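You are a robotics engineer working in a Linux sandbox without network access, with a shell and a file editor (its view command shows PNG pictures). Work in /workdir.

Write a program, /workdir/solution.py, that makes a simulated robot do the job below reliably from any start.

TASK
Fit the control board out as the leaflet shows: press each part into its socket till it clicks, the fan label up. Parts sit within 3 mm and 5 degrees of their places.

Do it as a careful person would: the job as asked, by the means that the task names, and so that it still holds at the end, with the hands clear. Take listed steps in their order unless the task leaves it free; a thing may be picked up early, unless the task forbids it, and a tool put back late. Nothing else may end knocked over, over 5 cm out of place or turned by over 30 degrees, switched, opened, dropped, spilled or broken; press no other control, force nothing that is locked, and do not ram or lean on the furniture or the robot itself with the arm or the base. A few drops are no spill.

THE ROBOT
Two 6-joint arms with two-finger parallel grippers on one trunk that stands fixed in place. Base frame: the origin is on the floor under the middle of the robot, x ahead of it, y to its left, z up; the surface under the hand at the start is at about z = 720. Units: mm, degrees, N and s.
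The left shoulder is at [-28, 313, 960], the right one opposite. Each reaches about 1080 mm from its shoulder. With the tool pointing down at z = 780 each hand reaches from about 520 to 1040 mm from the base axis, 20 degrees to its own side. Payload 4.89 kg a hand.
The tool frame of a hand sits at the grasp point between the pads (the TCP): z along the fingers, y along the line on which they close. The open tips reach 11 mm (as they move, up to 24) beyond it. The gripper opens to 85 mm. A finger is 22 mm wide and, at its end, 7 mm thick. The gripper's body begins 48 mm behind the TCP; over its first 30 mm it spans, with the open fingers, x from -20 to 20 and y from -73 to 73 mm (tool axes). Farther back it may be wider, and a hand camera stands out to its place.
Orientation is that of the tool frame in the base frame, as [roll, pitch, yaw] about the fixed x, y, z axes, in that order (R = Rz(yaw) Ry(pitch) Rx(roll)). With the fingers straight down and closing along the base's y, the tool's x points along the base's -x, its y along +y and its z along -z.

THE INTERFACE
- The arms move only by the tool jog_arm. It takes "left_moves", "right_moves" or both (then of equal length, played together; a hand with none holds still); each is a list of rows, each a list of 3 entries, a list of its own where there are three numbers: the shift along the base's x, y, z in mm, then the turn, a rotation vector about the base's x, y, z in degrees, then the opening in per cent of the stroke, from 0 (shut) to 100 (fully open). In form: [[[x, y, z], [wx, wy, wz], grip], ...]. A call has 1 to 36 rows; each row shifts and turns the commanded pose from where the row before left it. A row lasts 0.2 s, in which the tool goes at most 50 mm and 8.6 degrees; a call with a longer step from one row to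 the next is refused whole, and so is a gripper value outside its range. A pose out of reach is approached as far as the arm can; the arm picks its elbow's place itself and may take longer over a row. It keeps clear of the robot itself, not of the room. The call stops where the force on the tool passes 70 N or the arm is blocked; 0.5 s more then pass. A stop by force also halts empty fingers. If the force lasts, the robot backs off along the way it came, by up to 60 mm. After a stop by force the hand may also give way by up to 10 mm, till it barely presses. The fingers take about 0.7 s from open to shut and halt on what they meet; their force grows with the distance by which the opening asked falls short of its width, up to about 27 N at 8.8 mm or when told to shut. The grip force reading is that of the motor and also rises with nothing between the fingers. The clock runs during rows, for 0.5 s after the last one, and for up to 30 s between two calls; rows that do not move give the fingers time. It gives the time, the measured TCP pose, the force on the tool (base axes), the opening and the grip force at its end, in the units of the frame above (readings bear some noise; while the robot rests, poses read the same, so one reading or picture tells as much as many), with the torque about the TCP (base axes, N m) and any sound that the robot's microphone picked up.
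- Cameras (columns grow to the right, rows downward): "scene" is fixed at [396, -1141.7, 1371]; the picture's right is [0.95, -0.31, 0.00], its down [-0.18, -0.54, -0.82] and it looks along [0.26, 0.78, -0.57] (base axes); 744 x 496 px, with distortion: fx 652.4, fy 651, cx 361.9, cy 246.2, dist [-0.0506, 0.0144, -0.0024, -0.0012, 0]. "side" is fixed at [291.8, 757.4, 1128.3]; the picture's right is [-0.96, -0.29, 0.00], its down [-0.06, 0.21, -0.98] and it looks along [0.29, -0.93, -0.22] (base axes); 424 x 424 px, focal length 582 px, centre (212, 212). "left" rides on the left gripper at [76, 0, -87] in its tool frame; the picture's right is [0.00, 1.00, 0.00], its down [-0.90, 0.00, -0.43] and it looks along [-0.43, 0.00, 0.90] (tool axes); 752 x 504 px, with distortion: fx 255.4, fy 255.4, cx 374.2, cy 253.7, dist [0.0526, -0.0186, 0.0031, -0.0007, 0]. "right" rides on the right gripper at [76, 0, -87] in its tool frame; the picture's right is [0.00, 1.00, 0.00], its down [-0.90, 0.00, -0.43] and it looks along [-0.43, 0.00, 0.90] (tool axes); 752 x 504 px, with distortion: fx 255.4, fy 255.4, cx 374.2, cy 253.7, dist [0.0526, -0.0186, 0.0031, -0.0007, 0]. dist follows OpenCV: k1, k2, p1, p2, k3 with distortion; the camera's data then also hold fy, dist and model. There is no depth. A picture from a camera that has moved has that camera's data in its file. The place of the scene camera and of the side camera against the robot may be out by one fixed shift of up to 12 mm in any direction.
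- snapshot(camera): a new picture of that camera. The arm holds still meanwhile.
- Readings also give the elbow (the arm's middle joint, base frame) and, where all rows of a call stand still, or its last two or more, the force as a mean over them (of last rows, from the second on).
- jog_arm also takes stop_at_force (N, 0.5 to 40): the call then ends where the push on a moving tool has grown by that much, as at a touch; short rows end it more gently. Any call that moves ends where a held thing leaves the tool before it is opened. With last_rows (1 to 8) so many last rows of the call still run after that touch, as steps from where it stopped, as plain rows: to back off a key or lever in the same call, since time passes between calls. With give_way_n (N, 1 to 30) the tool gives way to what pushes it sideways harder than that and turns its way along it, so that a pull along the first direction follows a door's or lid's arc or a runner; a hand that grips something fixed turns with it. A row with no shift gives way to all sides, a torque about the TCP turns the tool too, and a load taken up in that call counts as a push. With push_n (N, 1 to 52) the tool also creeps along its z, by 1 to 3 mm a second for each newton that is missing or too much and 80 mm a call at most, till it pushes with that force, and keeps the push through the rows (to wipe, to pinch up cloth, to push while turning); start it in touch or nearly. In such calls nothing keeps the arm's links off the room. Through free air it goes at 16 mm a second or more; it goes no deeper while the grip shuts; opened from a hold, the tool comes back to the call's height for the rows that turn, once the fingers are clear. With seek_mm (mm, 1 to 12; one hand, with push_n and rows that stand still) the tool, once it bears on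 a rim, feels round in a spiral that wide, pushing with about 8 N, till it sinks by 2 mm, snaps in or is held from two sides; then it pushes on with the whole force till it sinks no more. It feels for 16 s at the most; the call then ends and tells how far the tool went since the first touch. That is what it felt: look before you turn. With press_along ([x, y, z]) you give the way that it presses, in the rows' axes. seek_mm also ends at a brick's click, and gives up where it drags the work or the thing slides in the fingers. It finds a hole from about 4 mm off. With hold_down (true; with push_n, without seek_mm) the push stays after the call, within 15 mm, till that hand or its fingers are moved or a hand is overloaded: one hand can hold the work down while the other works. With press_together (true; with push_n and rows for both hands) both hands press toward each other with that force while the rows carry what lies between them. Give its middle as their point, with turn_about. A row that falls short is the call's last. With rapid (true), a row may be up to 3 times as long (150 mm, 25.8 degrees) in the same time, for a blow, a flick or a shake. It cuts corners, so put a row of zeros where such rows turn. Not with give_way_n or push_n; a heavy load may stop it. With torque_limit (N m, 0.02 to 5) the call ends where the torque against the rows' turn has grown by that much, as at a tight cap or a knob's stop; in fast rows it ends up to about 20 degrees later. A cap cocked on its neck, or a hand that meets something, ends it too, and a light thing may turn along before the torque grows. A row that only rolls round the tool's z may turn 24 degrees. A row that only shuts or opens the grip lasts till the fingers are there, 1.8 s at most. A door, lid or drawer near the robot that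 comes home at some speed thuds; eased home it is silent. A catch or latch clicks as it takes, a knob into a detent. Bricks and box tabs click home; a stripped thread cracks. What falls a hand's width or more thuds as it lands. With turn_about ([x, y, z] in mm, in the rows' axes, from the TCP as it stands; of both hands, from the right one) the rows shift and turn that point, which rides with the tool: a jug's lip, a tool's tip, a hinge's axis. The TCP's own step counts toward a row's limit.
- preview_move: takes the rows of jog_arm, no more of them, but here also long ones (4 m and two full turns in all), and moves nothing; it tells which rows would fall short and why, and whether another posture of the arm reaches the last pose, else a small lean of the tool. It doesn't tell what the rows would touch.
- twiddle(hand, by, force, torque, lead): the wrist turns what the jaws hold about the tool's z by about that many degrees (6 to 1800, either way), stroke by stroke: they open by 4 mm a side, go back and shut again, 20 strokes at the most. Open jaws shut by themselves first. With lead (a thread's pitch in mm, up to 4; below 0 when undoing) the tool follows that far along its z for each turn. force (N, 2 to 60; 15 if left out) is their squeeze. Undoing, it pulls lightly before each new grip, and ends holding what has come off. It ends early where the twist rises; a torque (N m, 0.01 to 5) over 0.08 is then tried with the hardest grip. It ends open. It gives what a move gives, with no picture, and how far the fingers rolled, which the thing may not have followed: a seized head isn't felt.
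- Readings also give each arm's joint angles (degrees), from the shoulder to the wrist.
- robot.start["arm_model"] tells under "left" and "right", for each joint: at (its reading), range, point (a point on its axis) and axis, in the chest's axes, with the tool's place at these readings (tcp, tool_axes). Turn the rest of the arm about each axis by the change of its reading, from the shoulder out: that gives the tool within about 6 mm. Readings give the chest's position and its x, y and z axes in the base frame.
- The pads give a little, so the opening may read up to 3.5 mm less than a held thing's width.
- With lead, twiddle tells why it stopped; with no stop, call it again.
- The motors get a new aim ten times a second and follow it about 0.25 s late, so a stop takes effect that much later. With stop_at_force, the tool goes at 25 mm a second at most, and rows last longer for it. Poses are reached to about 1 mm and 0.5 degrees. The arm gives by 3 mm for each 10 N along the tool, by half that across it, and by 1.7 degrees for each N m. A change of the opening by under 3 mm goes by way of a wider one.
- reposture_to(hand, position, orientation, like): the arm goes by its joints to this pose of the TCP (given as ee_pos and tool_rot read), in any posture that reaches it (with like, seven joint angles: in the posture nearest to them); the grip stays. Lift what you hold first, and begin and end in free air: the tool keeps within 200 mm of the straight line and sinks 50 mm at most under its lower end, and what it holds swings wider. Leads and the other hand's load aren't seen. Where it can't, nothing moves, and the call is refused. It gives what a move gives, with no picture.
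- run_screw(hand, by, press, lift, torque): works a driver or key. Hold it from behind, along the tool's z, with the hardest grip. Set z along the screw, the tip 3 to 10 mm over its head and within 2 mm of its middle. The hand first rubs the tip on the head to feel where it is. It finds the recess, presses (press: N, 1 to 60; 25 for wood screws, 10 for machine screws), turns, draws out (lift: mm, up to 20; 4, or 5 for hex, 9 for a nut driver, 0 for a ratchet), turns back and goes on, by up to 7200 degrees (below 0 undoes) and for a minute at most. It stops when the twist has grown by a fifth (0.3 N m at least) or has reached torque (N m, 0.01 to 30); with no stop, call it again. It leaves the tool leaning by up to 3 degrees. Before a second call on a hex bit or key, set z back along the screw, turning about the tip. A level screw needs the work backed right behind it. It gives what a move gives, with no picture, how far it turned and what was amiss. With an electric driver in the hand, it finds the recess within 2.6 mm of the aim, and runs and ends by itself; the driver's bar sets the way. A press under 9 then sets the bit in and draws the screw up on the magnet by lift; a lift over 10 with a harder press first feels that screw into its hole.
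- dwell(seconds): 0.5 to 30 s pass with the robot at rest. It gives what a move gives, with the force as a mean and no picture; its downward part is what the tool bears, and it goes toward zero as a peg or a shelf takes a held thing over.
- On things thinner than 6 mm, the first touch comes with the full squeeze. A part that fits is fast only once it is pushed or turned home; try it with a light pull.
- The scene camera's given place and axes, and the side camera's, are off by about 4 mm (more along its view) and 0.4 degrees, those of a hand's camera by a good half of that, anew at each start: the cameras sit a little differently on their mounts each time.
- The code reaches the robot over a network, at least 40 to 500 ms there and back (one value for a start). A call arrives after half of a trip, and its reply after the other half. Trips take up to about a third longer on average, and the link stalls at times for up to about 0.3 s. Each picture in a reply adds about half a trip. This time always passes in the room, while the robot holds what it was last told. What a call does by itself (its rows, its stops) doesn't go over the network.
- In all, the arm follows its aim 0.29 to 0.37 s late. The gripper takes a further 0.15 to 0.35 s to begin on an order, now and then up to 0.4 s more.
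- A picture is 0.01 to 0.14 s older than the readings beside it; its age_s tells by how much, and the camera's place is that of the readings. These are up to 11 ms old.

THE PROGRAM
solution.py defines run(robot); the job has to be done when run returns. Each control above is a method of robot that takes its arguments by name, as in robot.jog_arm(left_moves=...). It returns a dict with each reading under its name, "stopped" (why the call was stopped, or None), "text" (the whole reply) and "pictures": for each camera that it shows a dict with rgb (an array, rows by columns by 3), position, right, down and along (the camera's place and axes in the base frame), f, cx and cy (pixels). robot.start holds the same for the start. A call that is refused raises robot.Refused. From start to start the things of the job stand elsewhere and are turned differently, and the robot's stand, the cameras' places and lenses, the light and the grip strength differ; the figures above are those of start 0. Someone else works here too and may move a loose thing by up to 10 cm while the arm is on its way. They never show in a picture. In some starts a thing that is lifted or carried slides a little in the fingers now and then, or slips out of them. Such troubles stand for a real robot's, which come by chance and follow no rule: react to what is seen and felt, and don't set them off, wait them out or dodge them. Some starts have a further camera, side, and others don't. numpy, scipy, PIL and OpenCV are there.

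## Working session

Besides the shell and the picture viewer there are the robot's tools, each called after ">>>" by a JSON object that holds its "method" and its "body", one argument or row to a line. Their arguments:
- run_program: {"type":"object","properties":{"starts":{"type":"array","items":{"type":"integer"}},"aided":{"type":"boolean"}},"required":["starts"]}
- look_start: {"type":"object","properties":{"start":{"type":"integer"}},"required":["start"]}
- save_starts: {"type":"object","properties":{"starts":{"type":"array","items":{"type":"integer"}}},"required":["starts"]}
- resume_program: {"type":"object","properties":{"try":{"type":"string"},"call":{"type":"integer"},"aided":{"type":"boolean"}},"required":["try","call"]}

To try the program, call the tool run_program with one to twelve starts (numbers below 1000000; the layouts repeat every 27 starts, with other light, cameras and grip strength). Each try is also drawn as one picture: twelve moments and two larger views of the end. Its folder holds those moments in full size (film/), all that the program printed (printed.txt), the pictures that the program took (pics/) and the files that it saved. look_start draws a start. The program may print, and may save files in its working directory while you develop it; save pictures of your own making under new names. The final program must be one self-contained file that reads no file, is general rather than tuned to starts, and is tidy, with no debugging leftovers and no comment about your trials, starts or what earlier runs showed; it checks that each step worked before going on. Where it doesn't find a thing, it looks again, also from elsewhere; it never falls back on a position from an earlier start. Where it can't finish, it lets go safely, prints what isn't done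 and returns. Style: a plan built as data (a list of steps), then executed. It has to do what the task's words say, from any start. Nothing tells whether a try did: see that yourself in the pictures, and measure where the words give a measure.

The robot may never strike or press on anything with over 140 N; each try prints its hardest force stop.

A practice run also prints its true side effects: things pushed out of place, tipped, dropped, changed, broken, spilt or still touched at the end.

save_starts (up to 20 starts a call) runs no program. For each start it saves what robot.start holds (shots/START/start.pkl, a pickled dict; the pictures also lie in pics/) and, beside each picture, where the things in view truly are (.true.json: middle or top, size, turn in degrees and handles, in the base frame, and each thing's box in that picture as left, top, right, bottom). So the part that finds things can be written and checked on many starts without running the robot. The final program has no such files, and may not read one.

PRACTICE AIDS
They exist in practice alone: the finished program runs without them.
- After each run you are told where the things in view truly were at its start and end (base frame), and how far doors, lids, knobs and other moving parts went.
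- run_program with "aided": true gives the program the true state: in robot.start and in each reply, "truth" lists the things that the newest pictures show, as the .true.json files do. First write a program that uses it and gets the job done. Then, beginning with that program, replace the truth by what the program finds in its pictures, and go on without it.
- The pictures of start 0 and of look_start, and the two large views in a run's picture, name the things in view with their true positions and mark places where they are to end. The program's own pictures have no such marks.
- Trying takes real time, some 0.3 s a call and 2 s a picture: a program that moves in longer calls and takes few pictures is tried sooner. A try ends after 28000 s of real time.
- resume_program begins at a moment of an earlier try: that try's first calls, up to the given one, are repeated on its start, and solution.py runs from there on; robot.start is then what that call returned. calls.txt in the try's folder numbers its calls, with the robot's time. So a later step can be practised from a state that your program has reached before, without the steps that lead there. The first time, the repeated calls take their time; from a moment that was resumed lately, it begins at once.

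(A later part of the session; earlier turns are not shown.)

```bash
cd /workdir; ls; ls dev dev/src; wc -l dev/src/*; cat dev/build.sh; cat dev/src/10_base.py dev/src/15_shape.py
```

```text
dev
mont.py
pics
runs
shots
solution.py
start0
survey.py
dev:
ba.py
ba0.pkl
ba1.pkl
ba2.py
base.py
build.sh
cal.pkl
cal0.pkl
cam.py
cols.pkl
crops.py
e1.py
e2.py
e3.py
e4.py
e5.py
e6.py
e7.py
e8.py
e9.py
harness.py
holds.py
lib.py
notes.sh
rect.py
show.py
src
t_hand.py
t_prev.py
t_survey.py
t_x.py
truth.py

dev/src:
10_base.py
15_shape.py
20_data.py
30_hand.py
40_view.py
50_board.py
60_match.py
65_find.py
70_grip.py
80_bench.py
90_job.py
  109 dev/src/10_base.py
  125 dev/src/15_shape.py
  103 dev/src/20_data.py
  155 dev/src/30_hand.py
  100 dev/src/40_view.py
  104 dev/src/50_board.py
  110 dev/src/60_match.py
  126 dev/src/65_find.py
  121 dev/src/70_grip.py
  174 dev/src/80_bench.py
  270 dev/src/90_job.py
 1497 total
#!/bin/sh
cd /workdir/dev && cat src/*.py "$@" harness.py > ../solution.py && python3 -c "import ast;ast.parse(open('/workdir/solution.py').read())"
"""Fit out the control board: find each part with the hand camera and press it into its socket.

Lengths are in mm, angles in degrees, forces in N. A pose is a 4 x 4 matrix. The board's frame
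lies in the middle of its top face, x along its lettering and y toward the leaflet. A part's
frame lies in the middle of its foot, x along its lettering and z up as it sits in its socket.
"""
from dataclasses import dataclass
from functools import cached_property, lru_cache
from heapq import heapify, heappop, heappush
from itertools import product

import cv2
import numpy as np
from scipy.optimize import least_squares
from scipy.spatial import ConvexHull
from scipy.spatial.transform import Rotation

TABLE = 720.0
BOARD_TOP = TABLE + 12.0
X, Y, Z = np.eye(3)


class Setback(Exception):
    """Something did not go as planned, and another try may mend it."""


class Failed(Exception):
    """A step that cannot be done."""


# ------------------------------------------------------------------ geometry

def turn(vector):
    return Rotation.from_rotvec(vector, degrees=True).as_matrix()


def turn_vector(matrix):
    return Rotation.from_matrix(matrix[:3, :3]).as_rotvec(degrees=True)


def pose(position=(0, 0, 0), axes=np.eye(3)):
    matrix = np.eye(4)
    matrix[:3, :3], matrix[:3, 3] = axes, position
    return matrix


def upright(x, y, z, yaw=0.0):
    return pose((x, y, z), turn(yaw * Z))


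def shifted(matrix, shift):
    return pose(matrix[:3, 3] + shift, matrix[:3, :3])


def transform(matrix, points):
    return np.asarray(points, float) @ matrix[:3, :3].T + matrix[:3, 3]


def inverse(matrix):
    return np.linalg.inv(matrix)


def unit(vectors):
    return vectors / (np.linalg.norm(vectors, axis=-1, keepdims=True) + 1e-9)


def wrap(angle):
    return (angle + 180) % 360 - 180


def bearing(vector):
    return np.degrees(np.arctan2(vector[1], vector[0]))


def angle_between(a, b):
    return np.degrees(np.arccos(np.clip(unit(a) @ unit(b), -1, 1)))


def swing(a, b):
    """The shortest turn, as a vector, that takes direction a to direction b."""
    return unit(np.cross(a, b)) * angle_between(a, b)


def distance(a, b):
    return np.linalg.norm(a[:3, 3] - b[:3, 3])


def steps(low, high, pitch):
    return np.linspace(low, high, int(np.ceil((high - low) / pitch)) + 1)


def box_points(low, high, pitch):
    """Points on the surface of a box."""
    points = np.array(list(product(*(steps(a, b, pitch) for a, b in zip(low, high)))))
    return points[np.any(np.isclose(points, low) | np.isclose(points, high), axis=1)]


def box(low, high, frame=np.eye(4)):
    """A box between two corners in a frame, as the pose of its middle and its half sizes."""
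    return frame @ pose(np.add(low, high) / 2), np.subtract(high, low) / 2


def gaps(points, boxes):
    """How far each point is from the nearest box; below zero inside."""
    frames, halves = map(np.array, zip(*boxes))
    beyond = np.abs((points - frames[:, None, :3, 3]) @ frames[:, :3, :3]) - halves[:, None]
    return (np.linalg.norm(np.maximum(beyond, 0), axis=-1) + np.minimum(beyond.max(-1), 0)).min(0)


# ------------------------------------------------------------------ shapes

@dataclass
class Solid:
    """An upright convex prism of one colour."""
    outline: np.ndarray
    low: float
    high: float
    colour: str

    @cached_property
    def sides(self):
        runs = np.roll(self.outline, -1, 0) - self.outline
        return np.c_[unit(runs[:, ::-1] * (1, -1)), np.zeros(len(runs))]

    @cached_property
    def planes(self):
        offsets = (self.sides[:, :2] * self.outline).sum(1)
        return np.r_[self.sides, [Z, -Z]], np.r_[offsets, self.high, -self.low]

    @cached_property
    def corners(self):
        return np.array([(x, y, z) for z in (self.low, self.high) for x, y in self.outline])

    def holds(self, points):
        normals, offsets = self.planes
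        return (points @ normals.T < offsets).all(-1)

    def blocks(self, points, directions):
        """For each direction and point: does the ray from the point meet this solid?"""
        normals, offsets = self.planes
        speed = (directions @ normals.T + 1e-6)[:, None].astype(np.float32)
        times = (offsets - points @ normals.T).astype(np.float32) / speed
        enter = np.where(speed < 0, times, 0).max(-1)
        return np.maximum(enter, 0) < np.where(speed > 0, times, np.inf).min(-1)

    def faces(self, pitch):
        """Points spread over the surface, each with its normal and its share of the area."""
        def cells(low, high):
            borders = steps(low, high, pitch)
            return (borders[1:] + borders[:-1]) / 2, borders[1] - borders[0]

        (xs, wide), (ys, deep) = (cells(*span) for span in zip(self.outline.min(0), self.outline.max(0)))
        for x, y in product(xs, ys):
            if self.holds(np.array([x, y, (self.low + self.high) / 2])):
                yield (x, y, self.high), Z, wide * deep
                yield (x, y, self.low), -Z, wide * deep
        zs, tall = cells(self.low, self.high)
        for a, b, side in zip(self.outline, np.roll(self.outline, -1, 0), self.sides):
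            runs, long = cells(0, np.linalg.norm(b - a))
            for run, z in product(runs, zs if tall > 0.5 else []):
                yield (*(a + run * unit(b - a)), z), side, long * tall

    def edges(self, pitch):
        """Points along the edges, each with the normals of its two faces and its share of the length."""
        def line(a, b, one, other):
            count = int(np.ceil(np.linalg.norm(b - a) / pitch))
            for share in (np.arange(count) + 0.5) / count:
                yield a + share * (b - a), one, other, np.linalg.norm(b - a) / count

        lower, upper = np.split(self.corners, 2)
        for k, side in enumerate(self.sides):
            following = (k + 1) % len(self.sides)
            yield from line(upper[k], upper[following], Z, side)
            if self.high - self.low > 0.5:
                yield from line(lower[k], lower[following], -Z, side)
                yield from line(lower[k], upper[k], self.sides[k - 1], side)


def block(xs, ys, zs, colour):
    """A box; a single number in place of a span stands for that width about the middle."""
    (left, right), (front, back) = (np.multiply(s, (-0.5, 0.5)) if np.isscalar(s) else s for s in (xs, ys))
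    return Solid(np.array([(left, front), (right, front), (right, back), (left, back)], float), *zs, colour)


def drum(radius, zs, colour, middle=(0, 0)):
    angles = np.linspace(0, 2 * np.pi, 24 if radius > 5 else 8, endpoint=False)
    return Solid(middle + radius * np.c_[np.cos(angles), np.sin(angles)], *zs, colour)


def spread(count):
    """Directions spread evenly over the sphere."""
    height, angle = np.linspace(1, -1, 2 * count + 1)[1::2], 2.39996 * np.arange(count)
    return np.c_[np.sqrt(1 - height ** 2)[:, None] * np.c_[np.cos(angle), np.sin(angle)], height]


SIGHT_LINES = spread(500)


class Shape:
    """Sample points on the faces and edges of some solids, and from where each can be seen."""

    def __init__(self, solids):
        faces = [(*face, solid.colour) for solid in solids for face in solid.faces(3.5)]
        edges = [edge for solid in solids for edge in solid.edges(3.0)]
        faces = [f for f in faces if not any(s.holds(f[0] + 0.05 * f[1]) for s in solids)]
        edges = [e for e in edges if not any(s.holds(e[0] + 0.05 * (e[1] + e[2])) for s in solids)]
        self.points, self.normals, self.areas, self.colours = map(np.array, zip(*faces))
        self.edges, self.one, self.other, self.lengths = map(np.array, zip(*edges))
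        self.tangents = unit(np.cross(self.one, self.other))
        self.sharp = (self.one * self.other).sum(1) < 0.5
        self.corners = np.concatenate([solid.corners for solid in solids])
        self.middle = (self.corners.min(0) + self.corners.max(0)) / 2
        self.radius = np.linalg.norm(self.corners - self.middle, axis=1).max()
        lifted = np.r_[self.points + 0.1 * self.normals, self.edges + 0.1 * (self.one + self.other)]
        hidden = np.any([solid.blocks(lifted, SIGHT_LINES) for solid in solids], 0)
        self.face_seen, self.edge_seen = np.split(~hidden, [len(self.points)], 1)

    def weights(self, eyes):
        """How much each face point and each edge point shows from eyes given in the shape's frame."""
        toward = unit(eyes - self.middle)
        nearest = (toward @ SIGHT_LINES.T).argmax(1)

        def facing(normals, points):
            heights = eyes @ normals.T - (normals * points).sum(1)
            return heights / np.linalg.norm(eyes - self.middle, axis=1)[:, None]

        faces = np.maximum(facing(self.normals, self.points), 0) * self.areas * self.face_seen[nearest]
        one, other = facing(self.one, self.edges), facing(self.other, self.edges)
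        border = (one > 0) != (other > 0)
        crease = (np.minimum(one, other) > 0) & self.sharp
        shortening = np.sqrt(np.maximum(1 - (toward @ self.tangents.T) ** 2, 0))
        return faces, (border + 0.4 * crease) * self.lengths * shortening * self.edge_seen[nearest]
```

```bash
cd /workdir; cat dev/src/20_data.py dev/src/30_hand.py
```

```text
# ------------------------------------------------------------------ the parts and the board

@dataclass(eq=False)
class Kind:
    """One kind of part."""
    name: str
    solids: list
    colour: str
    marks: tuple = ()
    fold: int = 1
    lying: float = 0.0
    pins: tuple = ()
    jaws: tuple = (0, 90, 180, 270)

    @cached_property
    def corners(self):
        feet = [(x * length / 2, y, 0) for length, y in self.pins for x in (-1, 1)]
        return np.array([*self.shape.corners, *feet])

    @cached_property
    def shape(self):
        return Shape(self.solids)

    @cached_property
    def grips(self):
        return flat_grips(self)

    @cached_property
    def surface(self):
        return [np.array(column) for column in zip(*(face for solid in self.solids for face in solid.faces(1.3)))]

    @property
    def round(self):
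        return len(self.solids[0].outline) > 4


PLATE = (8.2, 9.6)
CONTROLLER = Kind("controller", [block(50, 26, PLATE, "blue"), block((-11.5, 14.5), 20, (9.6, 19), "grey"),
                                 block((-25.5, -13.5), 12, (9.6, 18), "grey"),
                                 block((16.5, 22.5), 8, (9.6, 12), "black")], "blue", pins=[(40, -10.2), (30, 10.2)])
DRIVER = Kind("motor driver", [block(24, 22, PLATE, "red"), block(20, 13, (9.6, 12.5), "red"),
                               *[block((x - 0.7, x + 0.7), 13, (12.5, 23), "red") for x in np.linspace(-9.3, 9.3, 6)],
                               drum(1.7, (9.6, 11), "grey", (-8.5, -8.5))], "red",
              marks=[("", (-10.2, -6.8), (-10.2, -6.8), 11)], pins=[(21, -7.6), (13, 7.6)])
RELAY = Kind("relay", [block(24, 19, (8.4, 25), "blue")], "blue",
             marks=[("12 V", (-6, 6), (1.2, 5.6), 25), ("10 A", (-6, 6), (-5.3, -0.9), 25)],
             pins=[(17, -6), (10, 6)])
PLUG = Kind("terminal plug", [block(22, 16, (7.5, 22), "green"), block(19.5, 10, (0, 7.5), "green")], "green", fold=2)
FUSE = Kind("fuse", [block(28.5, 9, (8, 28), "yellow"), block((-12, -3.5), 1.2, (0, 8), "grey"),
                     block((3.5, 12), 1.2, (0, 8), "grey")], "yellow", fold=2, lying=90)
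DISPLAY = Kind("display", [block(44, 30, PLATE, "blue"), block(42, 24, (9.6, 19), "black")], "black",
               marks=[("J1 J2 J3", (-14.5, 14.5), (0.7, 5.2), 19)], pins=[(31, -11), (15, 11)])
RADIO = Kind("radio", [block(24, 20, PLATE, "purple"), block(18, 16, (9.6, 19), "purple")], "purple",
             marks=[("RF", (-5, 5), (-2.8, 3), 19)], pins=[(18, -6), (10, 6)])
BUZZER = Kind("buzzer", [drum(11, (8.2, 21), "black"), drum(1.7, (21, 21.1), "grey")], "black", fold=2,
              pins=[(11, -5.2), (11, 5.2)], jaws=np.arange(11.25, 360, 22.5))
KNOB = Kind("knob", [drum(9.8, (0, 16.9), "grey"), drum(9.4, (16.9, 17), "white"),
                     drum(3.2, (-0.1, 0), "black")], "white", fold=12, jaws=np.arange(0, 360, 30))
FAN = Kind("fan", [block(50, 50, (0, 14), "black"), drum(8, (14, 14.1), "white")], "black", fold=4)

BOARD_MIDDLE, BOARD_HALF = np.array([-6.0, 0.0]), np.array([125.0, 80.0])
OUTLINES = [(-104, 56, 25.6, 20.9), (-62, 56, 25.6, 20.9), (-10, 54, 27.8, 17.8), (30, 54, 27.8, 17.8),
            (70, 54, 27.8, 17.8), (-84, 4, 45.8, 28.9), (-10, 6, 28.1, 24.3), (30, 6, 28.1, 24.3),
            (70, 6, 28.1, 24.3), (104, 8, 20.3, 19.0), (-94, -48, 38.2, 30.9), (-2, -50, 25.6, 20.8),
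            (44, -50, 31.8, 8.9), (90, -50, 31.8, 8.9)]


POSTS = [(30 + x, 6 + y) for x, y in product((-20, 20), repeat=2)]
SLOT_TOP, SHAFT_TOP, POST_TOP = 8.0, 19.0, 39.0

# The board with all that stands on it, and the things round it, as boxes in the board's frame.
BOARD_BOXES = [box((-137, -86, -12), (125, 86, -8)), box((-131, -80, -8), (119, 80, 0)),
               box((-50, -56, 0), (-38, -44, 7)), box((-47, -53, 0), (-41, -47, SHAFT_TOP)),
               *[box((x - 2.5, y - 2.5, 0), (x + 2.5, y + 2.5, POST_TOP)) for x, y in POSTS],
               *[box((x - w / 2, y - d / 2, 0), (x + w / 2, y + d / 2, SLOT_TOP)) for x, y, w, d in OUTLINES]]
LEAFLET_SLOPE = pose((0, 149, -12), turn(-30 * X))
NEIGHBOURS = [box((-212, 60, -12), (-162, 123, 0)), box((-447, -88, -12), (-354, 4, 13)),
              box((-400, -147, -12), (-370, -115, 13)), box((-372, 60, -12), (-346, 95, 8)),
              box((-700, 35, -12), (-402, 150, 120)), box((-700, -220, -12), (-470, 35, 120)),
              box((-218, 0, 0), (207, 200, 320), LEAFLET_SLOPE), box((-820, 0, 0), (-388, 200, 320), LEAFLET_SLOPE)]


@dataclass
class Step:
    """One part to fit: where its foot ends up on the board, and how high the way in begins."""
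    socket: str
    kind: Kind
    place: tuple
    entry: float = SLOT_TOP


PLAN = [Step("MCU", CONTROLLER, (-84, 4, 1.5)),
        Step("J1", DRIVER, (-10, 6, 1.5)), Step("J2", DRIVER, (30, 6, 1.5)), Step("J3", DRIVER, (70, 6, 1.5)),
        Step("K1", RELAY, (-104, 56, 1.2)), Step("K2", RELAY, (-62, 56, 1.2)),
        Step("M1", PLUG, (-10, 54, 0.3)), Step("M2", PLUG, (30, 54, 0.3)), Step("M3", PLUG, (70, 54, 0.3)),
        Step("F1", FUSE, (44, -50, 0.5)), Step("F2", FUSE, (90, -50, 0.5)),
        Step("LCD", DISPLAY, (-94, -48, 1.0)),
        Step("RF", RADIO, (-2, -50, 1.0)),
        Step("BZ", BUZZER, (104, 8, 1.5)),
        Step("the shaft", KNOB, (-44, -50, 7.5), SHAFT_TOP),
        Step("the posts", FAN, (30, 6, 30), POST_TOP)]


# ------------------------------------------------------------------ the hand and the arm

STROKE = 85.0
DOWN = np.diag([-1.0, 1.0, -1.0])
CAMERA_PLACE = (76, 0, -87)
SHOULDER = np.array([60.0, -420.0, 960.0])
WRIST_LENGTH, WRIST_LINK, WRIST_OFFSET, ARM_LENGTH = 242.0, 100.0, 133.0, 812.0


def tool_axes(yaw, tilt=0.0):
    """The tool pointing down, or tilted toward the bearing yaw, with its camera trailing."""
    return turn(yaw * Z) @ turn(-tilt * Y) @ DOWN


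def tip_reach(opening):
    """How far the finger tips stand out beyond the tool's centre."""
    return min(24.0, np.sqrt(57.15 ** 2 - (opening / 2 - 4.9) ** 2) - 32.0)


def finger_boxes(opening):
    """Each finger with its links, as the corners of boxes in the tool's frame."""
    half, tip = opening / 2, tip_reach(opening)
    finger = [((-11, half, tip - 38), (11, half + 7.5, tip)),
              ((-8, half + 7, tip - 38), (8, half + 12.5, tip - 9)),
              ((-14, half - 1, tip - 45), (14, half + 22, tip - 35)),
              ((-19, half - 1, tip - 58), (19, half + 32, tip - 43)),
              ((-19, half - 1, tip - 78), (19, half / 2 + 50, tip - 58))]
    return finger + [((a[0], -b[1], a[2]), (b[0], -a[1], b[2])) for a, b in finger]


@lru_cache(maxsize=None)
def hand_points(opening):
    """Points on the hand in the tool's frame, and the room that each needs round it."""
    pieces = [(*corners, pitch, room) for corners, (pitch, room)
              in zip(finger_boxes(opening), [(5.5, 0), (7, 0), (12, 1), (14, 2), (20, 2)] * 2)]
    pieces += [((-20, -68, -95), (20, 68, -55), 23, 3),
               ((62, -17, -125), (98, 17, -83), 14, 5), ((-58, -25, -135), (-30, 25, -82), 18, 5)]
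    points = [box_points(low, high, pitch) for low, high, pitch, _ in pieces]
    rooms = [np.full(len(p), piece[3]) for p, piece in zip(points, pieces)]
    column = np.outer(steps(-WRIST_LENGTH, -115, 20), Z)
    return np.concatenate(points + [column]), np.concatenate(rooms + [np.full(len(column), 50)])


def arm_posture(tool):
    """The shoulder's pan, the wrist's roll and points along the wrist, from the hand to the forearm."""
    wrist = transform(tool, (0, 0, -WRIST_LENGTH))
    out = wrist - SHOULDER
    pan = bearing(out) - np.degrees(np.arcsin(min(1, WRIST_OFFSET / np.hypot(*out[:2]))))
    across = turn(pan * Z) @ Y
    link = unit(np.cross(tool[:3, 2], across))
    roll = np.degrees(np.arctan2(link @ tool[:3, 1], -link @ tool[:3, 0]))
    shares = np.array([(0, 0), (0.5, 0), (1, 0), (1, 0.5), (1, 1)])
    return pan, roll, wrist - shares @ [WRIST_LINK * link, WRIST_OFFSET * across]


def reachable(tool):
    _, roll, (wrist, *_, forearm) = arm_posture(tool)
    return (wrist[0] > 290 and np.hypot(*(wrist - SHOULDER)[:2]) > 290 and abs(roll) < 170
            and 170 < np.linalg.norm(forearm - SHOULDER) < ARM_LENGTH)


def height_over_table(tool, opening):
    points, rooms = hand_points(round(opening))
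    return (points @ tool[2, :3] - rooms).min() + tool[2, 3] - TABLE


def clearance(tool, opening, boxes):
    """The least gap between the hand or the wrist and the table or the boxes; -1 out of reach."""
    if not reachable(tool):
        return -1.0
    points, rooms = hand_points(round(opening))
    joints = arm_posture(tool)[2]
    points, rooms = np.r_[transform(tool, points), joints], np.r_[rooms, np.full(len(joints), 80)]
    near = [(frame, half) for frame, half in boxes
            if np.linalg.norm(frame[:3, 3] - tool[:3, 3]) < 170 + 1.5 * np.linalg.norm(half)]
    free = np.minimum(gaps(points, near), points[:, 2] - TABLE) if near else points[:, 2] - TABLE
    return (free - rooms).min()


def tilt_of(tool):
    return angle_between(tool[:3, 2], -Z)


def backed(tool, length):
    return tool @ pose(-length * Z)


def lean_and_yaw(tool):
    """A tool's orientation as a lean from straight down and a yaw within the wrist's range."""
    lean = swing(-Z, tool[:3, 2])
    yaw = bearing((turn(-lean) @ tool[:3, :3] @ DOWN)[:, 0])
    pan, roll = arm_posture(tool)[:2]
    return np.r_[lean, pan - roll + wrap(yaw - pan + roll)]


def way(start, end, pace):
    """The poses of a straight move that eases in and out."""
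    a, b = lean_and_yaw(start), lean_and_yaw(end)
    length = max(distance(start, end) / pace, np.linalg.norm(b - a) / 7, 1e-3)
    count = int(np.ceil(length)) + (2 if length > 1 else 0)
    weights = np.minimum(np.minimum(np.arange(1, count + 1), np.arange(count, 0, -1)) / 2.5, 1)
    poses = []
    for share in np.cumsum(weights) / weights.sum():
        angles = a + share * (b - a)
        poses.append(pose(start[:3, 3] + share * (end - start)[:3, 3],
                          turn(angles[:3]) @ tool_axes(angles[3])))
    return poses


class Arm:
    """One arm: its newest readings and its moves."""

    def __init__(self, robot, side):
        self.robot, self.side, self.reading, self.opening = robot, side, robot.start, STROKE

    @property
    def tool(self):
        angles = self.reading[self.side + "_tool_rot"]
        return pose(self.reading[self.side + "_ee_pos"],
                    Rotation.from_euler("xyz", angles, degrees=True).as_matrix())

    @property
    def width(self):
        return self.reading[self.side + "_grip_width"]

    def follow(self, poses, rest=1, **options):
        """Go through the poses, one a row. Tells whether the move ran to its end."""
        grip = float(np.clip(100 * self.opening / STROKE, 0, 100))
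        poses = [self.tool] + poses
        rows = [[(b - a)[:3, 3].tolist(), turn_vector(b @ inverse(a)).tolist(), grip]
                for a, b in zip(poses, poses[1:])] + [[[0, 0, 0], [0, 0, 0], grip]] * rest
        for first in range(0, len(rows), 36):
            moves = {self.side + "_moves": rows[first:first + 36]}
            self.reading = self.robot.jog_arm(**moves, **options)
            if self.reading["stopped"]:
                return False
        return True

    def move(self, *goals, pace=45.0, rest=1, **options):
        starts = (self.tool,) + goals
        poses = [p for a, b in zip(starts, goals) for p in way(a, b, pace)]
        return self.follow(poses, rest, **options)

    def settle(self, goal):
        """Work off what a move has left over sideways."""
        for _ in range(3):
            off = (goal - self.tool)[:3, 3] * (1, 1, 0)
            if np.linalg.norm(off) > 0.8:
                self.follow([shifted(self.tool, 0.6 * off)], rest=0)

    def set_opening(self, opening):
        self.opening = opening
        self.follow([], rest=3)
```

```bash
cd /workdir; cat dev/src/40_view.py dev/src/50_board.py dev/src/60_match.py dev/src/65_find.py
```

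```text
# ------------------------------------------------------------------ pictures

HUES = {"red": (0, 12, 0.6), "purple": (63, 14, 0.45), "blue": (120, 9, 0.42),
        "green": (215, 6, 0.5), "yellow": (281, 9, 0.7)}
COLOURS = [*HUES, "black", "grey", "white"]


def ramp(values, zero, one):
    return np.clip((values - zero) / (one - zero), 0, 1)


def sample(image, pixels):
    """An image's values between its pixels."""
    flat = np.asarray(pixels, np.float32).reshape(-1, 2)
    padded = np.zeros((-(-len(flat) // 1024) * 1024, 2), np.float32)
    padded[:len(flat)] = flat
    values = cv2.remap(image, padded.reshape(-1, 1024, 2), None, cv2.INTER_LINEAR)
    return values.reshape((-1,) + image.shape[2:])[:len(flat)].reshape(pixels.shape[:-1] + image.shape[2:])


def camera_pose(picture):
    left, _, right = np.linalg.svd([picture["right"], picture["down"], picture["along"]])
    return pose(picture["position"], (left @ right).T)


class View:
    """A picture of the hand camera, with the hand as it stood."""

    def __init__(self, picture, tool, opening, mount, grey):
        self.rgb, self.tool, self.opening, self.grey = picture["rgb"], tool, opening, grey
        self.given = camera_pose(picture)
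        self.focal = np.array([picture["f"], picture.get("fy", picture["f"])])
        self.centre = np.array([picture["cx"], picture["cy"]])
        self.distortion = np.array(picture.get("dist", np.zeros(5)), float)
        self.contrasts = {}
        self.remount(mount)

    def remount(self, mount):
        """Correct the camera's given place by a shift and a turn in its own axes."""
        self.camera = self.given @ pose(mount[:3], turn(mount[3:]))
        self.eye = self.camera[:3, 3]

    def project(self, points):
        local = (points - self.eye) @ self.camera[:3, :3]
        x, y = (np.clip(local[..., k] / np.maximum(local[..., 2], 1), -1.7, 1.7) for k in (0, 1))
        k1, k2, p1, p2, k3 = self.distortion
        r2 = np.minimum(x * x + y * y, 3.4)
        gain = 1 + r2 * (k1 + r2 * (k2 + r2 * k3))
        return self.centre + self.focal * np.stack([x * gain + 2 * p1 * x * y + p2 * (r2 + 2 * x * x),
                                                    y * gain + 2 * p2 * x * y + p1 * (r2 + 2 * y * y)], -1)

    def scale(self, point):
        """Pixels per mm at a point."""
        return self.focal[0] / max((point - self.eye) @ self.camera[:3, 2], 1)

    def rectify(self, image, frame, half, pitch):
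        """The image as laid onto the xy plane of a frame, and the points that its pixels show."""
        xs, ys = (np.arange(-h, h + pitch / 2, pitch) for h in half)
        points = transform(frame, np.stack(np.meshgrid(xs, ys, [0]), -1)[:, :, 0])
        return sample(image, self.project(points)), points

    @cached_property
    def free(self):
        """1 where the picture shows the room, 0 where the hand is in the way."""
        mask = np.zeros(self.rgb.shape[:2], np.uint8)
        mask[3:-3, 3:-3] = 1
        for low, high in finger_boxes(self.opening):
            outline = self.project(transform(self.tool, box_points(low, high, 25)))
            cv2.fillConvexPoly(mask, cv2.convexHull(outline.round().astype(np.int32)), 0)
        return cv2.erode(mask, np.ones((3, 3), np.uint8)).astype(np.float32)

    @cached_property
    def colour(self):
        """The picture as shares of the table's grey, which takes out the colour cast."""
        return (cv2.GaussianBlur(self.rgb.astype(np.float32), (0, 0), 0.5) + 4) / np.float32(self.grey)

    @cached_property
    def likeness(self):
        """For each name in COLOURS, how well each pixel fits it, from 0 to 1."""
        red, green, blue = np.moveaxis(np.log(self.colour), -1, 0)
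        light = np.maximum(np.maximum(red, green), blue)
        strength, hue = np.hypot(red - green, blue - green), np.degrees(np.arctan2(blue - green, red - green))
        around = np.log((cv2.medianBlur(self.rgb.max(-1), 61) + 4.0) / max(self.grey))
        maps = {name: ramp(strength, 0.3 * full, full) * ramp(np.abs(wrap(hue - middle)), 2.5 * width, width)
                for name, (middle, width, full) in HUES.items()}
        maps["black"] = ramp(light, -0.45, -0.85) * ramp(strength, 0.5, 0.25)
        maps["grey"] = ramp(light, -1.0, -0.6) * ramp(strength, 0.25, 0.1)
        maps["white"] = ramp(light - around, 0.02, 0.15) * ramp(strength, 0.16, 0.09)
        return np.array([maps[name] for name in COLOURS], np.float32)

    def contrast(self, blur):
        """The products xx, xy and yy of the picture's slopes, as means over its colours."""
        if blur not in self.contrasts:
            image = np.log(self.colour + 0.08)
            dx, dy = (cv2.Scharr(image, -1, k, 1 - k, scale=1 / 32) for k in (1, 0))
            products = np.stack([(dx * dx).mean(-1), (dx * dy).mean(-1), (dy * dy).mean(-1)], -1)
            self.contrasts[blur] = cv2.GaussianBlur(products, (0, 0), blur) if blur else products
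        return self.contrasts[blur]


# ------------------------------------------------------------------ finding the board

def outline_points():
    """Points on the white outlines printed round the sockets, and the lines' directions."""
    points, directions = [], []
    for x, y, width, depth in OUTLINES:
        for side in (-0.5, 0.5):
            for share in np.linspace(-0.4, 0.4, int(width / 2)):
                points.append((x + share * width, y + side * depth, 0))
                directions.append(X)
            for share in np.linspace(-0.4, 0.4, int(depth / 2)):
                points.append((x + side * width, y + share * depth, 0))
                directions.append(Y)
    return np.array(points), np.array(directions)


OUTLINE_POINTS, OUTLINE_DIRECTIONS = outline_points()


def spot_board(view):
    """The rough pose of the green plate of the board's size, or None."""
    red, green, blue = np.moveaxis(cv2.GaussianBlur(view.rgb, (0, 0), 0.8) + 4.0, -1, 0)
    is_green = ((green > 1.25 * red) & (green > 1.1 * blue)) * view.free
    plan, points = view.rectify(is_green, upright(700, -400, BOARD_TOP), (500, 600), 2)
    plan = cv2.morphologyEx((plan > 0.5).astype(np.uint8), cv2.MORPH_CLOSE, np.ones((5, 5), np.uint8))
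    contours = cv2.findContours(plan, cv2.RETR_EXTERNAL, cv2.CHAIN_APPROX_SIMPLE)[0]
    cv2.drawContours(plan, contours, -1, 1, cv2.FILLED)
    best, board = 0.6, None
    grid = np.stack(np.meshgrid(*[np.arange(-180, 181, 2.0)] * 2), -1)
    for yaw in np.arange(-150, -29, 2.0):
        outside = (np.abs(grid @ turn(yaw * Z)[:2, :2] - BOARD_MIDDLE) - BOARD_HALF).max(-1)
        inner, rim = outside < 0, (outside > 0) & (outside < 16)
        match = cv2.filter2D(plan.astype(np.float32), -1, inner / inner.sum() - 1.5 * rim / rim.sum())
        _, value, _, (column, row) = cv2.minMaxLoc(match)
        if value > best:
            best, board = value, upright(*points[row, column], yaw)
    return board


def table_grey(view, board):
    """The colour of the bare table in front of the mat and beside it."""
    spots = [(x, y, TABLE - BOARD_TOP) for x, y in product(range(-200, 400, 15), range(-300, 150, 15))
             if x > 275 or y < -225]
    pixels = view.project(transform(board, spots))
    return np.median(sample(view.rgb, pixels[sample(view.free, pixels) > 0.99]), 0) + 4


def find_outlines(view, board, reach):
    """Which outline points show within some pixels of their place, where, and the lines' normals."""
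    points = transform(board, OUTLINE_POINTS)
    pixels = view.project(points)
    along = unit(view.project(transform(board, OUTLINE_POINTS + 0.2 * OUTLINE_DIRECTIONS)) - pixels)
    normal = along[:, ::-1] * (1, -1)
    offsets = np.arange(-reach - 2, reach + 2.01, 0.25)
    lines = pixels[:, None] + offsets[:, None] * normal[:, None]
    red = np.ascontiguousarray(view.colour[..., 0])
    profile = np.log(sum(sample(red, lines + k * along[:, None]) for k in (-1, 0, 1)) + 1e-3)
    ridge = profile[:, 8:-8] - np.maximum(profile[:, :-16], profile[:, 16:])
    peak = (2 * profile[:, 8:-8] - profile[:, :-16] - profile[:, 16:] - 9 * (ridge < 0.15)).argmax(1)
    seen = ((ridge[np.arange(len(peak)), peak] > 0.2) & (peak > 0) & (peak < ridge.shape[1] - 1)
            & (sample(view.free, pixels) > 0.99))
    return seen, (pixels + offsets[8:-8][peak, None] * normal)[seen], normal[seen]


def align_outlines(view, board):
    """The pose near a rough one at which most of the outlines lie on thin white lines."""
    red = np.log(view.colour[..., 0])
    lines = np.clip(cv2.morphologyEx(red, cv2.MORPH_TOPHAT, np.ones((5, 5), np.uint8)), 0, 0.6)
    lines = cv2.GaussianBlur(lines * view.free, (0, 0), 1)
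    shifts = np.array(list(product(steps(-12, 12, 1), steps(-12, 12, 1), [0])))
    best, found = -1, board
    for yaw in steps(-4, 4, 0.5):
        turned = board @ upright(0, 0, 0, yaw)
        points = transform(turned, OUTLINE_POINTS[::2]) + shifts[:, None]
        scores = sample(lines, view.project(points)).mean(1)
        if scores.max() > best:
            best, found = scores.max(), shifted(turned, shifts[scores.argmax()])
    return found


def fit_board(views, board, mount):
    """Fit the board's pose and the camera's mount to the outlines in several views.

    Also gives, for each view, the share of the outline points found at their places.
    """
    def apply(x):
        for view in views:
            view.remount(x[3:])
        return board @ upright(x[0], x[1], 0, x[2])

    def misses(x):
        points = transform(apply(x), OUTLINE_POINTS)
        return [((view.project(points[seen]) - pixels) * normal).sum(1)
                for view, (seen, pixels, normal) in zip(views, found)]

    x, prior = np.r_[0, 0, 0, mount], np.repeat([0.02, 0.2, 1.0], 3)
    found = [find_outlines(view, align_outlines(view, board), 3) for view in views]
    for tolerance, reach in ((1.5, 3), (0.6, 2), (0.3, 2), (0.3, 2)):
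        x = least_squares(lambda x: np.concatenate(misses(x) + [prior * x]), x,
                          loss="cauchy", f_scale=tolerance).x
        found = [find_outlines(view, apply(x), reach) for view in views]
    return apply(x), x[3:], [(np.abs(miss) < 0.6).sum() / len(OUTLINE_POINTS) for miss in misses(x)]


# ------------------------------------------------------------------ matching a part to pictures

def draw(weights, count):
    """For each row of weights, so many indices, spread in proportion to the weights."""
    sums = np.cumsum(weights + 1e-9, 1)
    rows = np.arange(len(weights))[:, None]
    picks = np.searchsorted((sums / sums[:, -1:] + rows).ravel(), (np.arange(count) + 0.5) / count + rows)
    return picks - rows * weights.shape[1]


class Probe:
    """The points at which a shape, in each of some poses, is compared with one view."""

    def __init__(self, shape, poses, view, count):
        self.view = view
        eyes = np.einsum("nji,nj->ni", poses[:, :3, :3], view.eye - poses[:, :3, 3])
        faces, edges = shape.weights(eyes)
        colours = np.array([COLOURS.index(name) for name in shape.colours])
        for colour in set(colours):
            faces[:, colours == colour] /= np.sqrt(faces[:, colours == colour].sum(1, keepdims=True) + 20)
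        face, edge = draw(faces, count), draw(edges, count)
        self.points = np.concatenate([shape.points[face], shape.edges[edge]], 1)
        self.colours = colours[face]
        pixels = self.pixels(poses)
        ahead = view.project(place_all(poses, shape.edges[edge] + 0.2 * shape.tangents[edge]))
        self.along = unit(ahead - pixels[:, count:]).astype(np.float32)[:, None]
        self.free = sample(view.free, pixels)[:, None]

    def pixels(self, poses):
        return self.view.project(place_all(poses, self.points)).astype(np.float32)

    def scores(self, pixels, blur):
        """The fit of the colours and of the edges, and the share in view, by pose and shift."""
        view, (on_faces, on_edges) = self.view, np.split(pixels, 2, -2)
        height, width = view.free.shape
        on_faces = on_faces + np.stack([0 * self.colours, height * self.colours], -1)[:, None].astype(np.float32)
        colour = sample(view.likeness.reshape(-1, width), on_faces)
        xx, xy, yy = np.moveaxis(sample(view.contrast(blur), on_edges), -1, 0)
        dx, dy = np.moveaxis(self.along, -1, 0)
        along = np.maximum(dx * dx * xx + 2 * dx * dy * xy + dy * dy * yy, 0)
        step = np.maximum(np.sqrt(np.maximum(xx + yy - along, 0)) - 1.5 * np.sqrt(along), 0)
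        fits = [(value * free).sum(-1) / (free.sum(-1) + 2)
                for value, free in zip((colour, step / (step + 0.05)), np.split(self.free, 2, -1))]
        return *fits, self.free.mean(-1)


def place_all(poses, points):
    return points @ poses[:, :3, :3].transpose(0, 2, 1) + poses[:, None, :3, 3]


def combine(results):
    """One score from several views' results: colours and edges both have to fit."""
    total = sum(share for _, _, share in results) + 0.1
    colour, edges = (sum(result[k] * result[2] for result in results) / total for k in (0, 1))
    return np.sqrt((0.15 + 0.85 * colour) * edges)


def coarse_search(shape, poses, shifts, views, count):
    """The best few of some poses, each at its best shift."""
    middle, scores = transform(poses[0], shape.middle), []
    for batch in np.array_split(poses, 1 + len(poses) * len(shifts) // 8000):
        results = []
        for view in views:
            probe = Probe(shape, batch, view, 40)
            moves = (view.project(middle + shifts) - view.project(middle)).astype(np.float32)
            results.append(probe.scores(probe.pixels(batch)[:, None] + moves[:, None], 1.2))
        scores.append(combine(results))
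    scores, best = np.concatenate(scores), []
    for k in np.argsort(-scores.max(1)):
        if all(np.trace(poses[k, :3, :3] @ other[:3, :3].T) < 2.7 for other in best):
            best.append(shifted(poses[k], shifts[scores[k].argmax()]))
            if len(best) == count:
                break
    return best


def refine(shape, start, views, spreads, rounds=7):
    """Improve a pose by trying ever smaller changes. Gives the pose and its score.

    Each row of spreads is one way in which it may change: a shift and a turn about its middle.
    """
    chance, best = np.random.default_rng(0), start
    for k in range(rounds):
        changes = chance.normal(size=(25 * len(spreads), len(spreads))) @ spreads * 0.62 ** k
        changes = np.r_[changes, -changes]
        probes = [Probe(shape, best[None], view, 100) for view in views]
        tried = changed(best, shape.middle, changes)
        scores = combine([p.scores(p.pixels(tried)[:, None], 1.2 if k < 2 else 0) for p in probes])[:, 0]
        leaders = np.argsort(-scores)[:len(scores) // 16]
        best = changed(best, shape.middle, changes[leaders].mean(0, keepdims=True))[0]
    return best, score(shape, best, views)


def changed(start, middle, changes):
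    turns, pivot = turn(changes[:, 3:]), transform(start, middle)
    poses = np.tile(start, (len(changes), 1, 1))
    poses[:, :3, :3] = turns @ start[:3, :3]
    poses[:, :3, 3] = pivot + turns @ (start[:3, 3] - pivot) + changes[:, :3]
    return poses


def score(shape, where, views):
    probes = [Probe(shape, where[None], view, 100) for view in views]
    return combine([p.scores(p.pixels(where[None])[:, None], 0) for p in probes])[0, 0]


ON_TABLE = np.diag([1.5, 1.5, 0, 0, 0, 5.0])[[0, 1, 5]]
ANY_WAY = np.diag([1.5, 1.5, 1.5, 6.0, 6.0, 6.0])


# ------------------------------------------------------------------ finding parts

def best_views(views, point, count=3):
    """The views that show a point and its surroundings largest and least aslant."""
    def worth(view):
        ring = point + 14 * np.array([X, -X, Y, -Y, 0 * Z])
        sight = view.eye - point
        return sample(view.free, view.project(ring)).mean() ** 3 * sight[2] / (sight @ sight)

    ranked = sorted(views, key=worth, reverse=True)[:count]
    return [view for view in ranked if worth(view) > 0.35 * worth(ranked[0])]


def colour_spots(kind, views, middle, half, heights):
    """Points where the views agree on a patch of the kind's colour, the clearest first."""
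    layers, places = [], []
    for height in heights:
        total = weight = 0
        for view in views:
            level = pose((*middle[:2], height))
            likeness, points = view.rectify(view.likeness[COLOURS.index(kind.colour)], level, half, 2.5)
            sight = view.eye - points
            worth = view.rectify(view.free, level, half, 2.5)[0] * (sight[..., 2] / (sight ** 2).sum(-1)) ** 2
            total, weight = total + worth * likeness, weight + worth
        layers.append(cv2.GaussianBlur(total / (weight + 1e-7), (0, 0), kind.shape.radius / 8))
        places.append(points)
    layers, places = np.array(layers), np.array(places)
    top = cv2.dilate(layers.max(0), np.ones((9, 9), np.uint8))
    peaks = (layers >= top) & (layers > 0.15)
    return places[peaks][np.argsort(-layers[peaks])]


def resting(kind, point, axes):
    """The pose of a part that rests on the table with its middle over a point."""
    middle = axes @ kind.shape.middle
    return pose((point[0] - middle[0], point[1] - middle[1], TABLE - (kind.corners @ axes[2]).min()), axes)


def match_resting(kind, point, views):
    """The best pose near a point for a part that rests as such parts usually do, and its score."""
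    yaws = [0] if kind.round else np.arange(0, 360, 10.0)
    poses = np.array([resting(kind, point, turn(yaw * Z) @ turn(kind.lying * X)) for yaw in yaws])
    shifts = np.array(list(product(steps(-10, 10, 2), steps(-10, 10, 2), [0])))
    starts = coarse_search(kind.shape, poses, shifts, views, 3)
    return max((refine(kind.shape, start, views, ON_TABLE) for start in starts), key=lambda found: found[1])


def match_tumbled(kind, point, views):
    """The best pose near a point for a part that may lie in any way, and its score."""
    spins = [0] if kind.round else np.arange(0, 360 / kind.fold, 18.0)
    axes = [turn(swing(Z, top)) @ turn(spin * Z) for top, spin in product(spread(120), spins)]
    poses = np.array([pose(point - a @ kind.shape.middle, a) for a in axes])
    shifts = np.array(list(product(steps(-6, 6, 3), steps(-6, 6, 3), steps(-6, 6, 4))))
    starts = coarse_search(kind.shape, poses, shifts, views, 10)
    rough = sorted((refine(kind.shape, s, views, ANY_WAY, 4) for s in starts), key=lambda found: -found[1])
    return max((refine(kind.shape, s, views, ANY_WAY) for s, _ in rough[:3]), key=lambda found: found[1])


def match_settled(kind, where, views):
    """For a pose close to lying on the table, the nearest poses that do, with their scores."""
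    if abs(transform(where, kind.corners)[:, 2].min() - TABLE) > 4:
        return []
    downs = np.unique(ConvexHull(kind.corners).equations[:, :3].round(3), axis=0) @ where[:3, :3].T
    middle = transform(where, kind.shape.middle)
    starts = [resting(kind, middle, turn(swing(down, -Z)) @ where[:3, :3])
              for down in downs[np.argsort(downs[:, 2])[:3]] if angle_between(down, -Z) < 20]
    return [refine(kind.shape, start, views, ON_TABLE) for start in starts]


def ink(text, xs, ys, points):
    """How much of a mark's ink lies at some points of its face; a mark without text is a dot."""
    canvas = np.zeros((200, 600), np.float32)
    if text:
        cv2.putText(canvas, text, (20, 120), cv2.FONT_HERSHEY_SIMPLEX, 3, 1, 13)
    else:
        cv2.circle(canvas, (100, 100), 30, 1, cv2.FILLED)
    left, top, width, height = cv2.boundingRect(canvas.astype(np.uint8))
    columns = left + width * (points[:, 0] - xs[0]) / (xs[1] - xs[0])
    rows = top + height * (ys[1] - points[:, 1]) / (ys[1] - ys[0])
    return sample(cv2.GaussianBlur(canvas, (0, 0), 6), np.c_[columns, rows])


def mark_evidence(kind, where, views):
    """Above zero where the views show the part's marks as this pose would have them."""
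    evidence = 0.0
    for (text, xs, ys, height), view in product(kind.marks, views):
        points = np.array(list(product(steps(xs[0] - 1, xs[1] + 1, 0.4), steps(ys[0] - 1, ys[1] + 1, 0.4), [height])))
        sight = unit(transform(inverse(where), view.eye) - points.mean(0))
        pixels = view.project(transform(where, points))
        hidden = np.any([solid.blocks(points + 0.1 * Z, sight[None])[0] for solid in kind.solids], 0)
        if hidden.mean() > 0.3 or sample(view.free, pixels).mean() < 0.9:
            continue
        palest, model = np.ascontiguousarray(view.colour.min(-1)), ink(text, xs, ys, points)
        shifts = np.array(list(product((-0.6, 0, 0.6), repeat=2))) * view.scale(where[:3, 3])
        fit = max(np.corrcoef(model, sample(palest, pixels + shift))[0, 1] for shift in shifts)
        evidence += (fit - 0.4) * sight[2] * view.scale(where[:3, 3]) ** 2
    return evidence


def read_marks(kind, where, views):
    """Of a pose and the same turned half round, the one that the marks speak for, and how clearly."""
    if not kind.marks:
        return where, np.inf
    turned = where @ upright(0, 0, 0, 180)
    lead = mark_evidence(kind, where, views) - mark_evidence(kind, turned, views)
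    return (where if lead >= 0 else turned), abs(lead)


def pin_yaw(kind, where, views):
    """The pose of a round part turned so that its pins lie on the gold in some low views."""
    pins = np.array([(x, y, z) for length, y in kind.pins for x in np.linspace(-0.5, 0.5, 5) * length
                     for z in (0.7, 1.5, 2.3, 3.1, 3.9)])
    golds = [np.log(view.colour[..., 0] / view.colour[..., 2]) for view in views]

    def gold_at(yaw):
        turned, total = where @ upright(0, 0, 0, yaw), 0
        for view, gold in zip(views, golds):
            sight = unit(transform(inverse(turned), view.eye) - 2 * Z)
            seen = ~kind.solids[0].blocks(pins, sight[None])[0]
            total += sample(gold, view.project(transform(turned, pins[seen]))).mean()
        return total

    yaws = np.arange(0, 180, 1.0)
    return where @ upright(0, 0, 0, yaws[np.argmax([gold_at(yaw) for yaw in yaws])])
```

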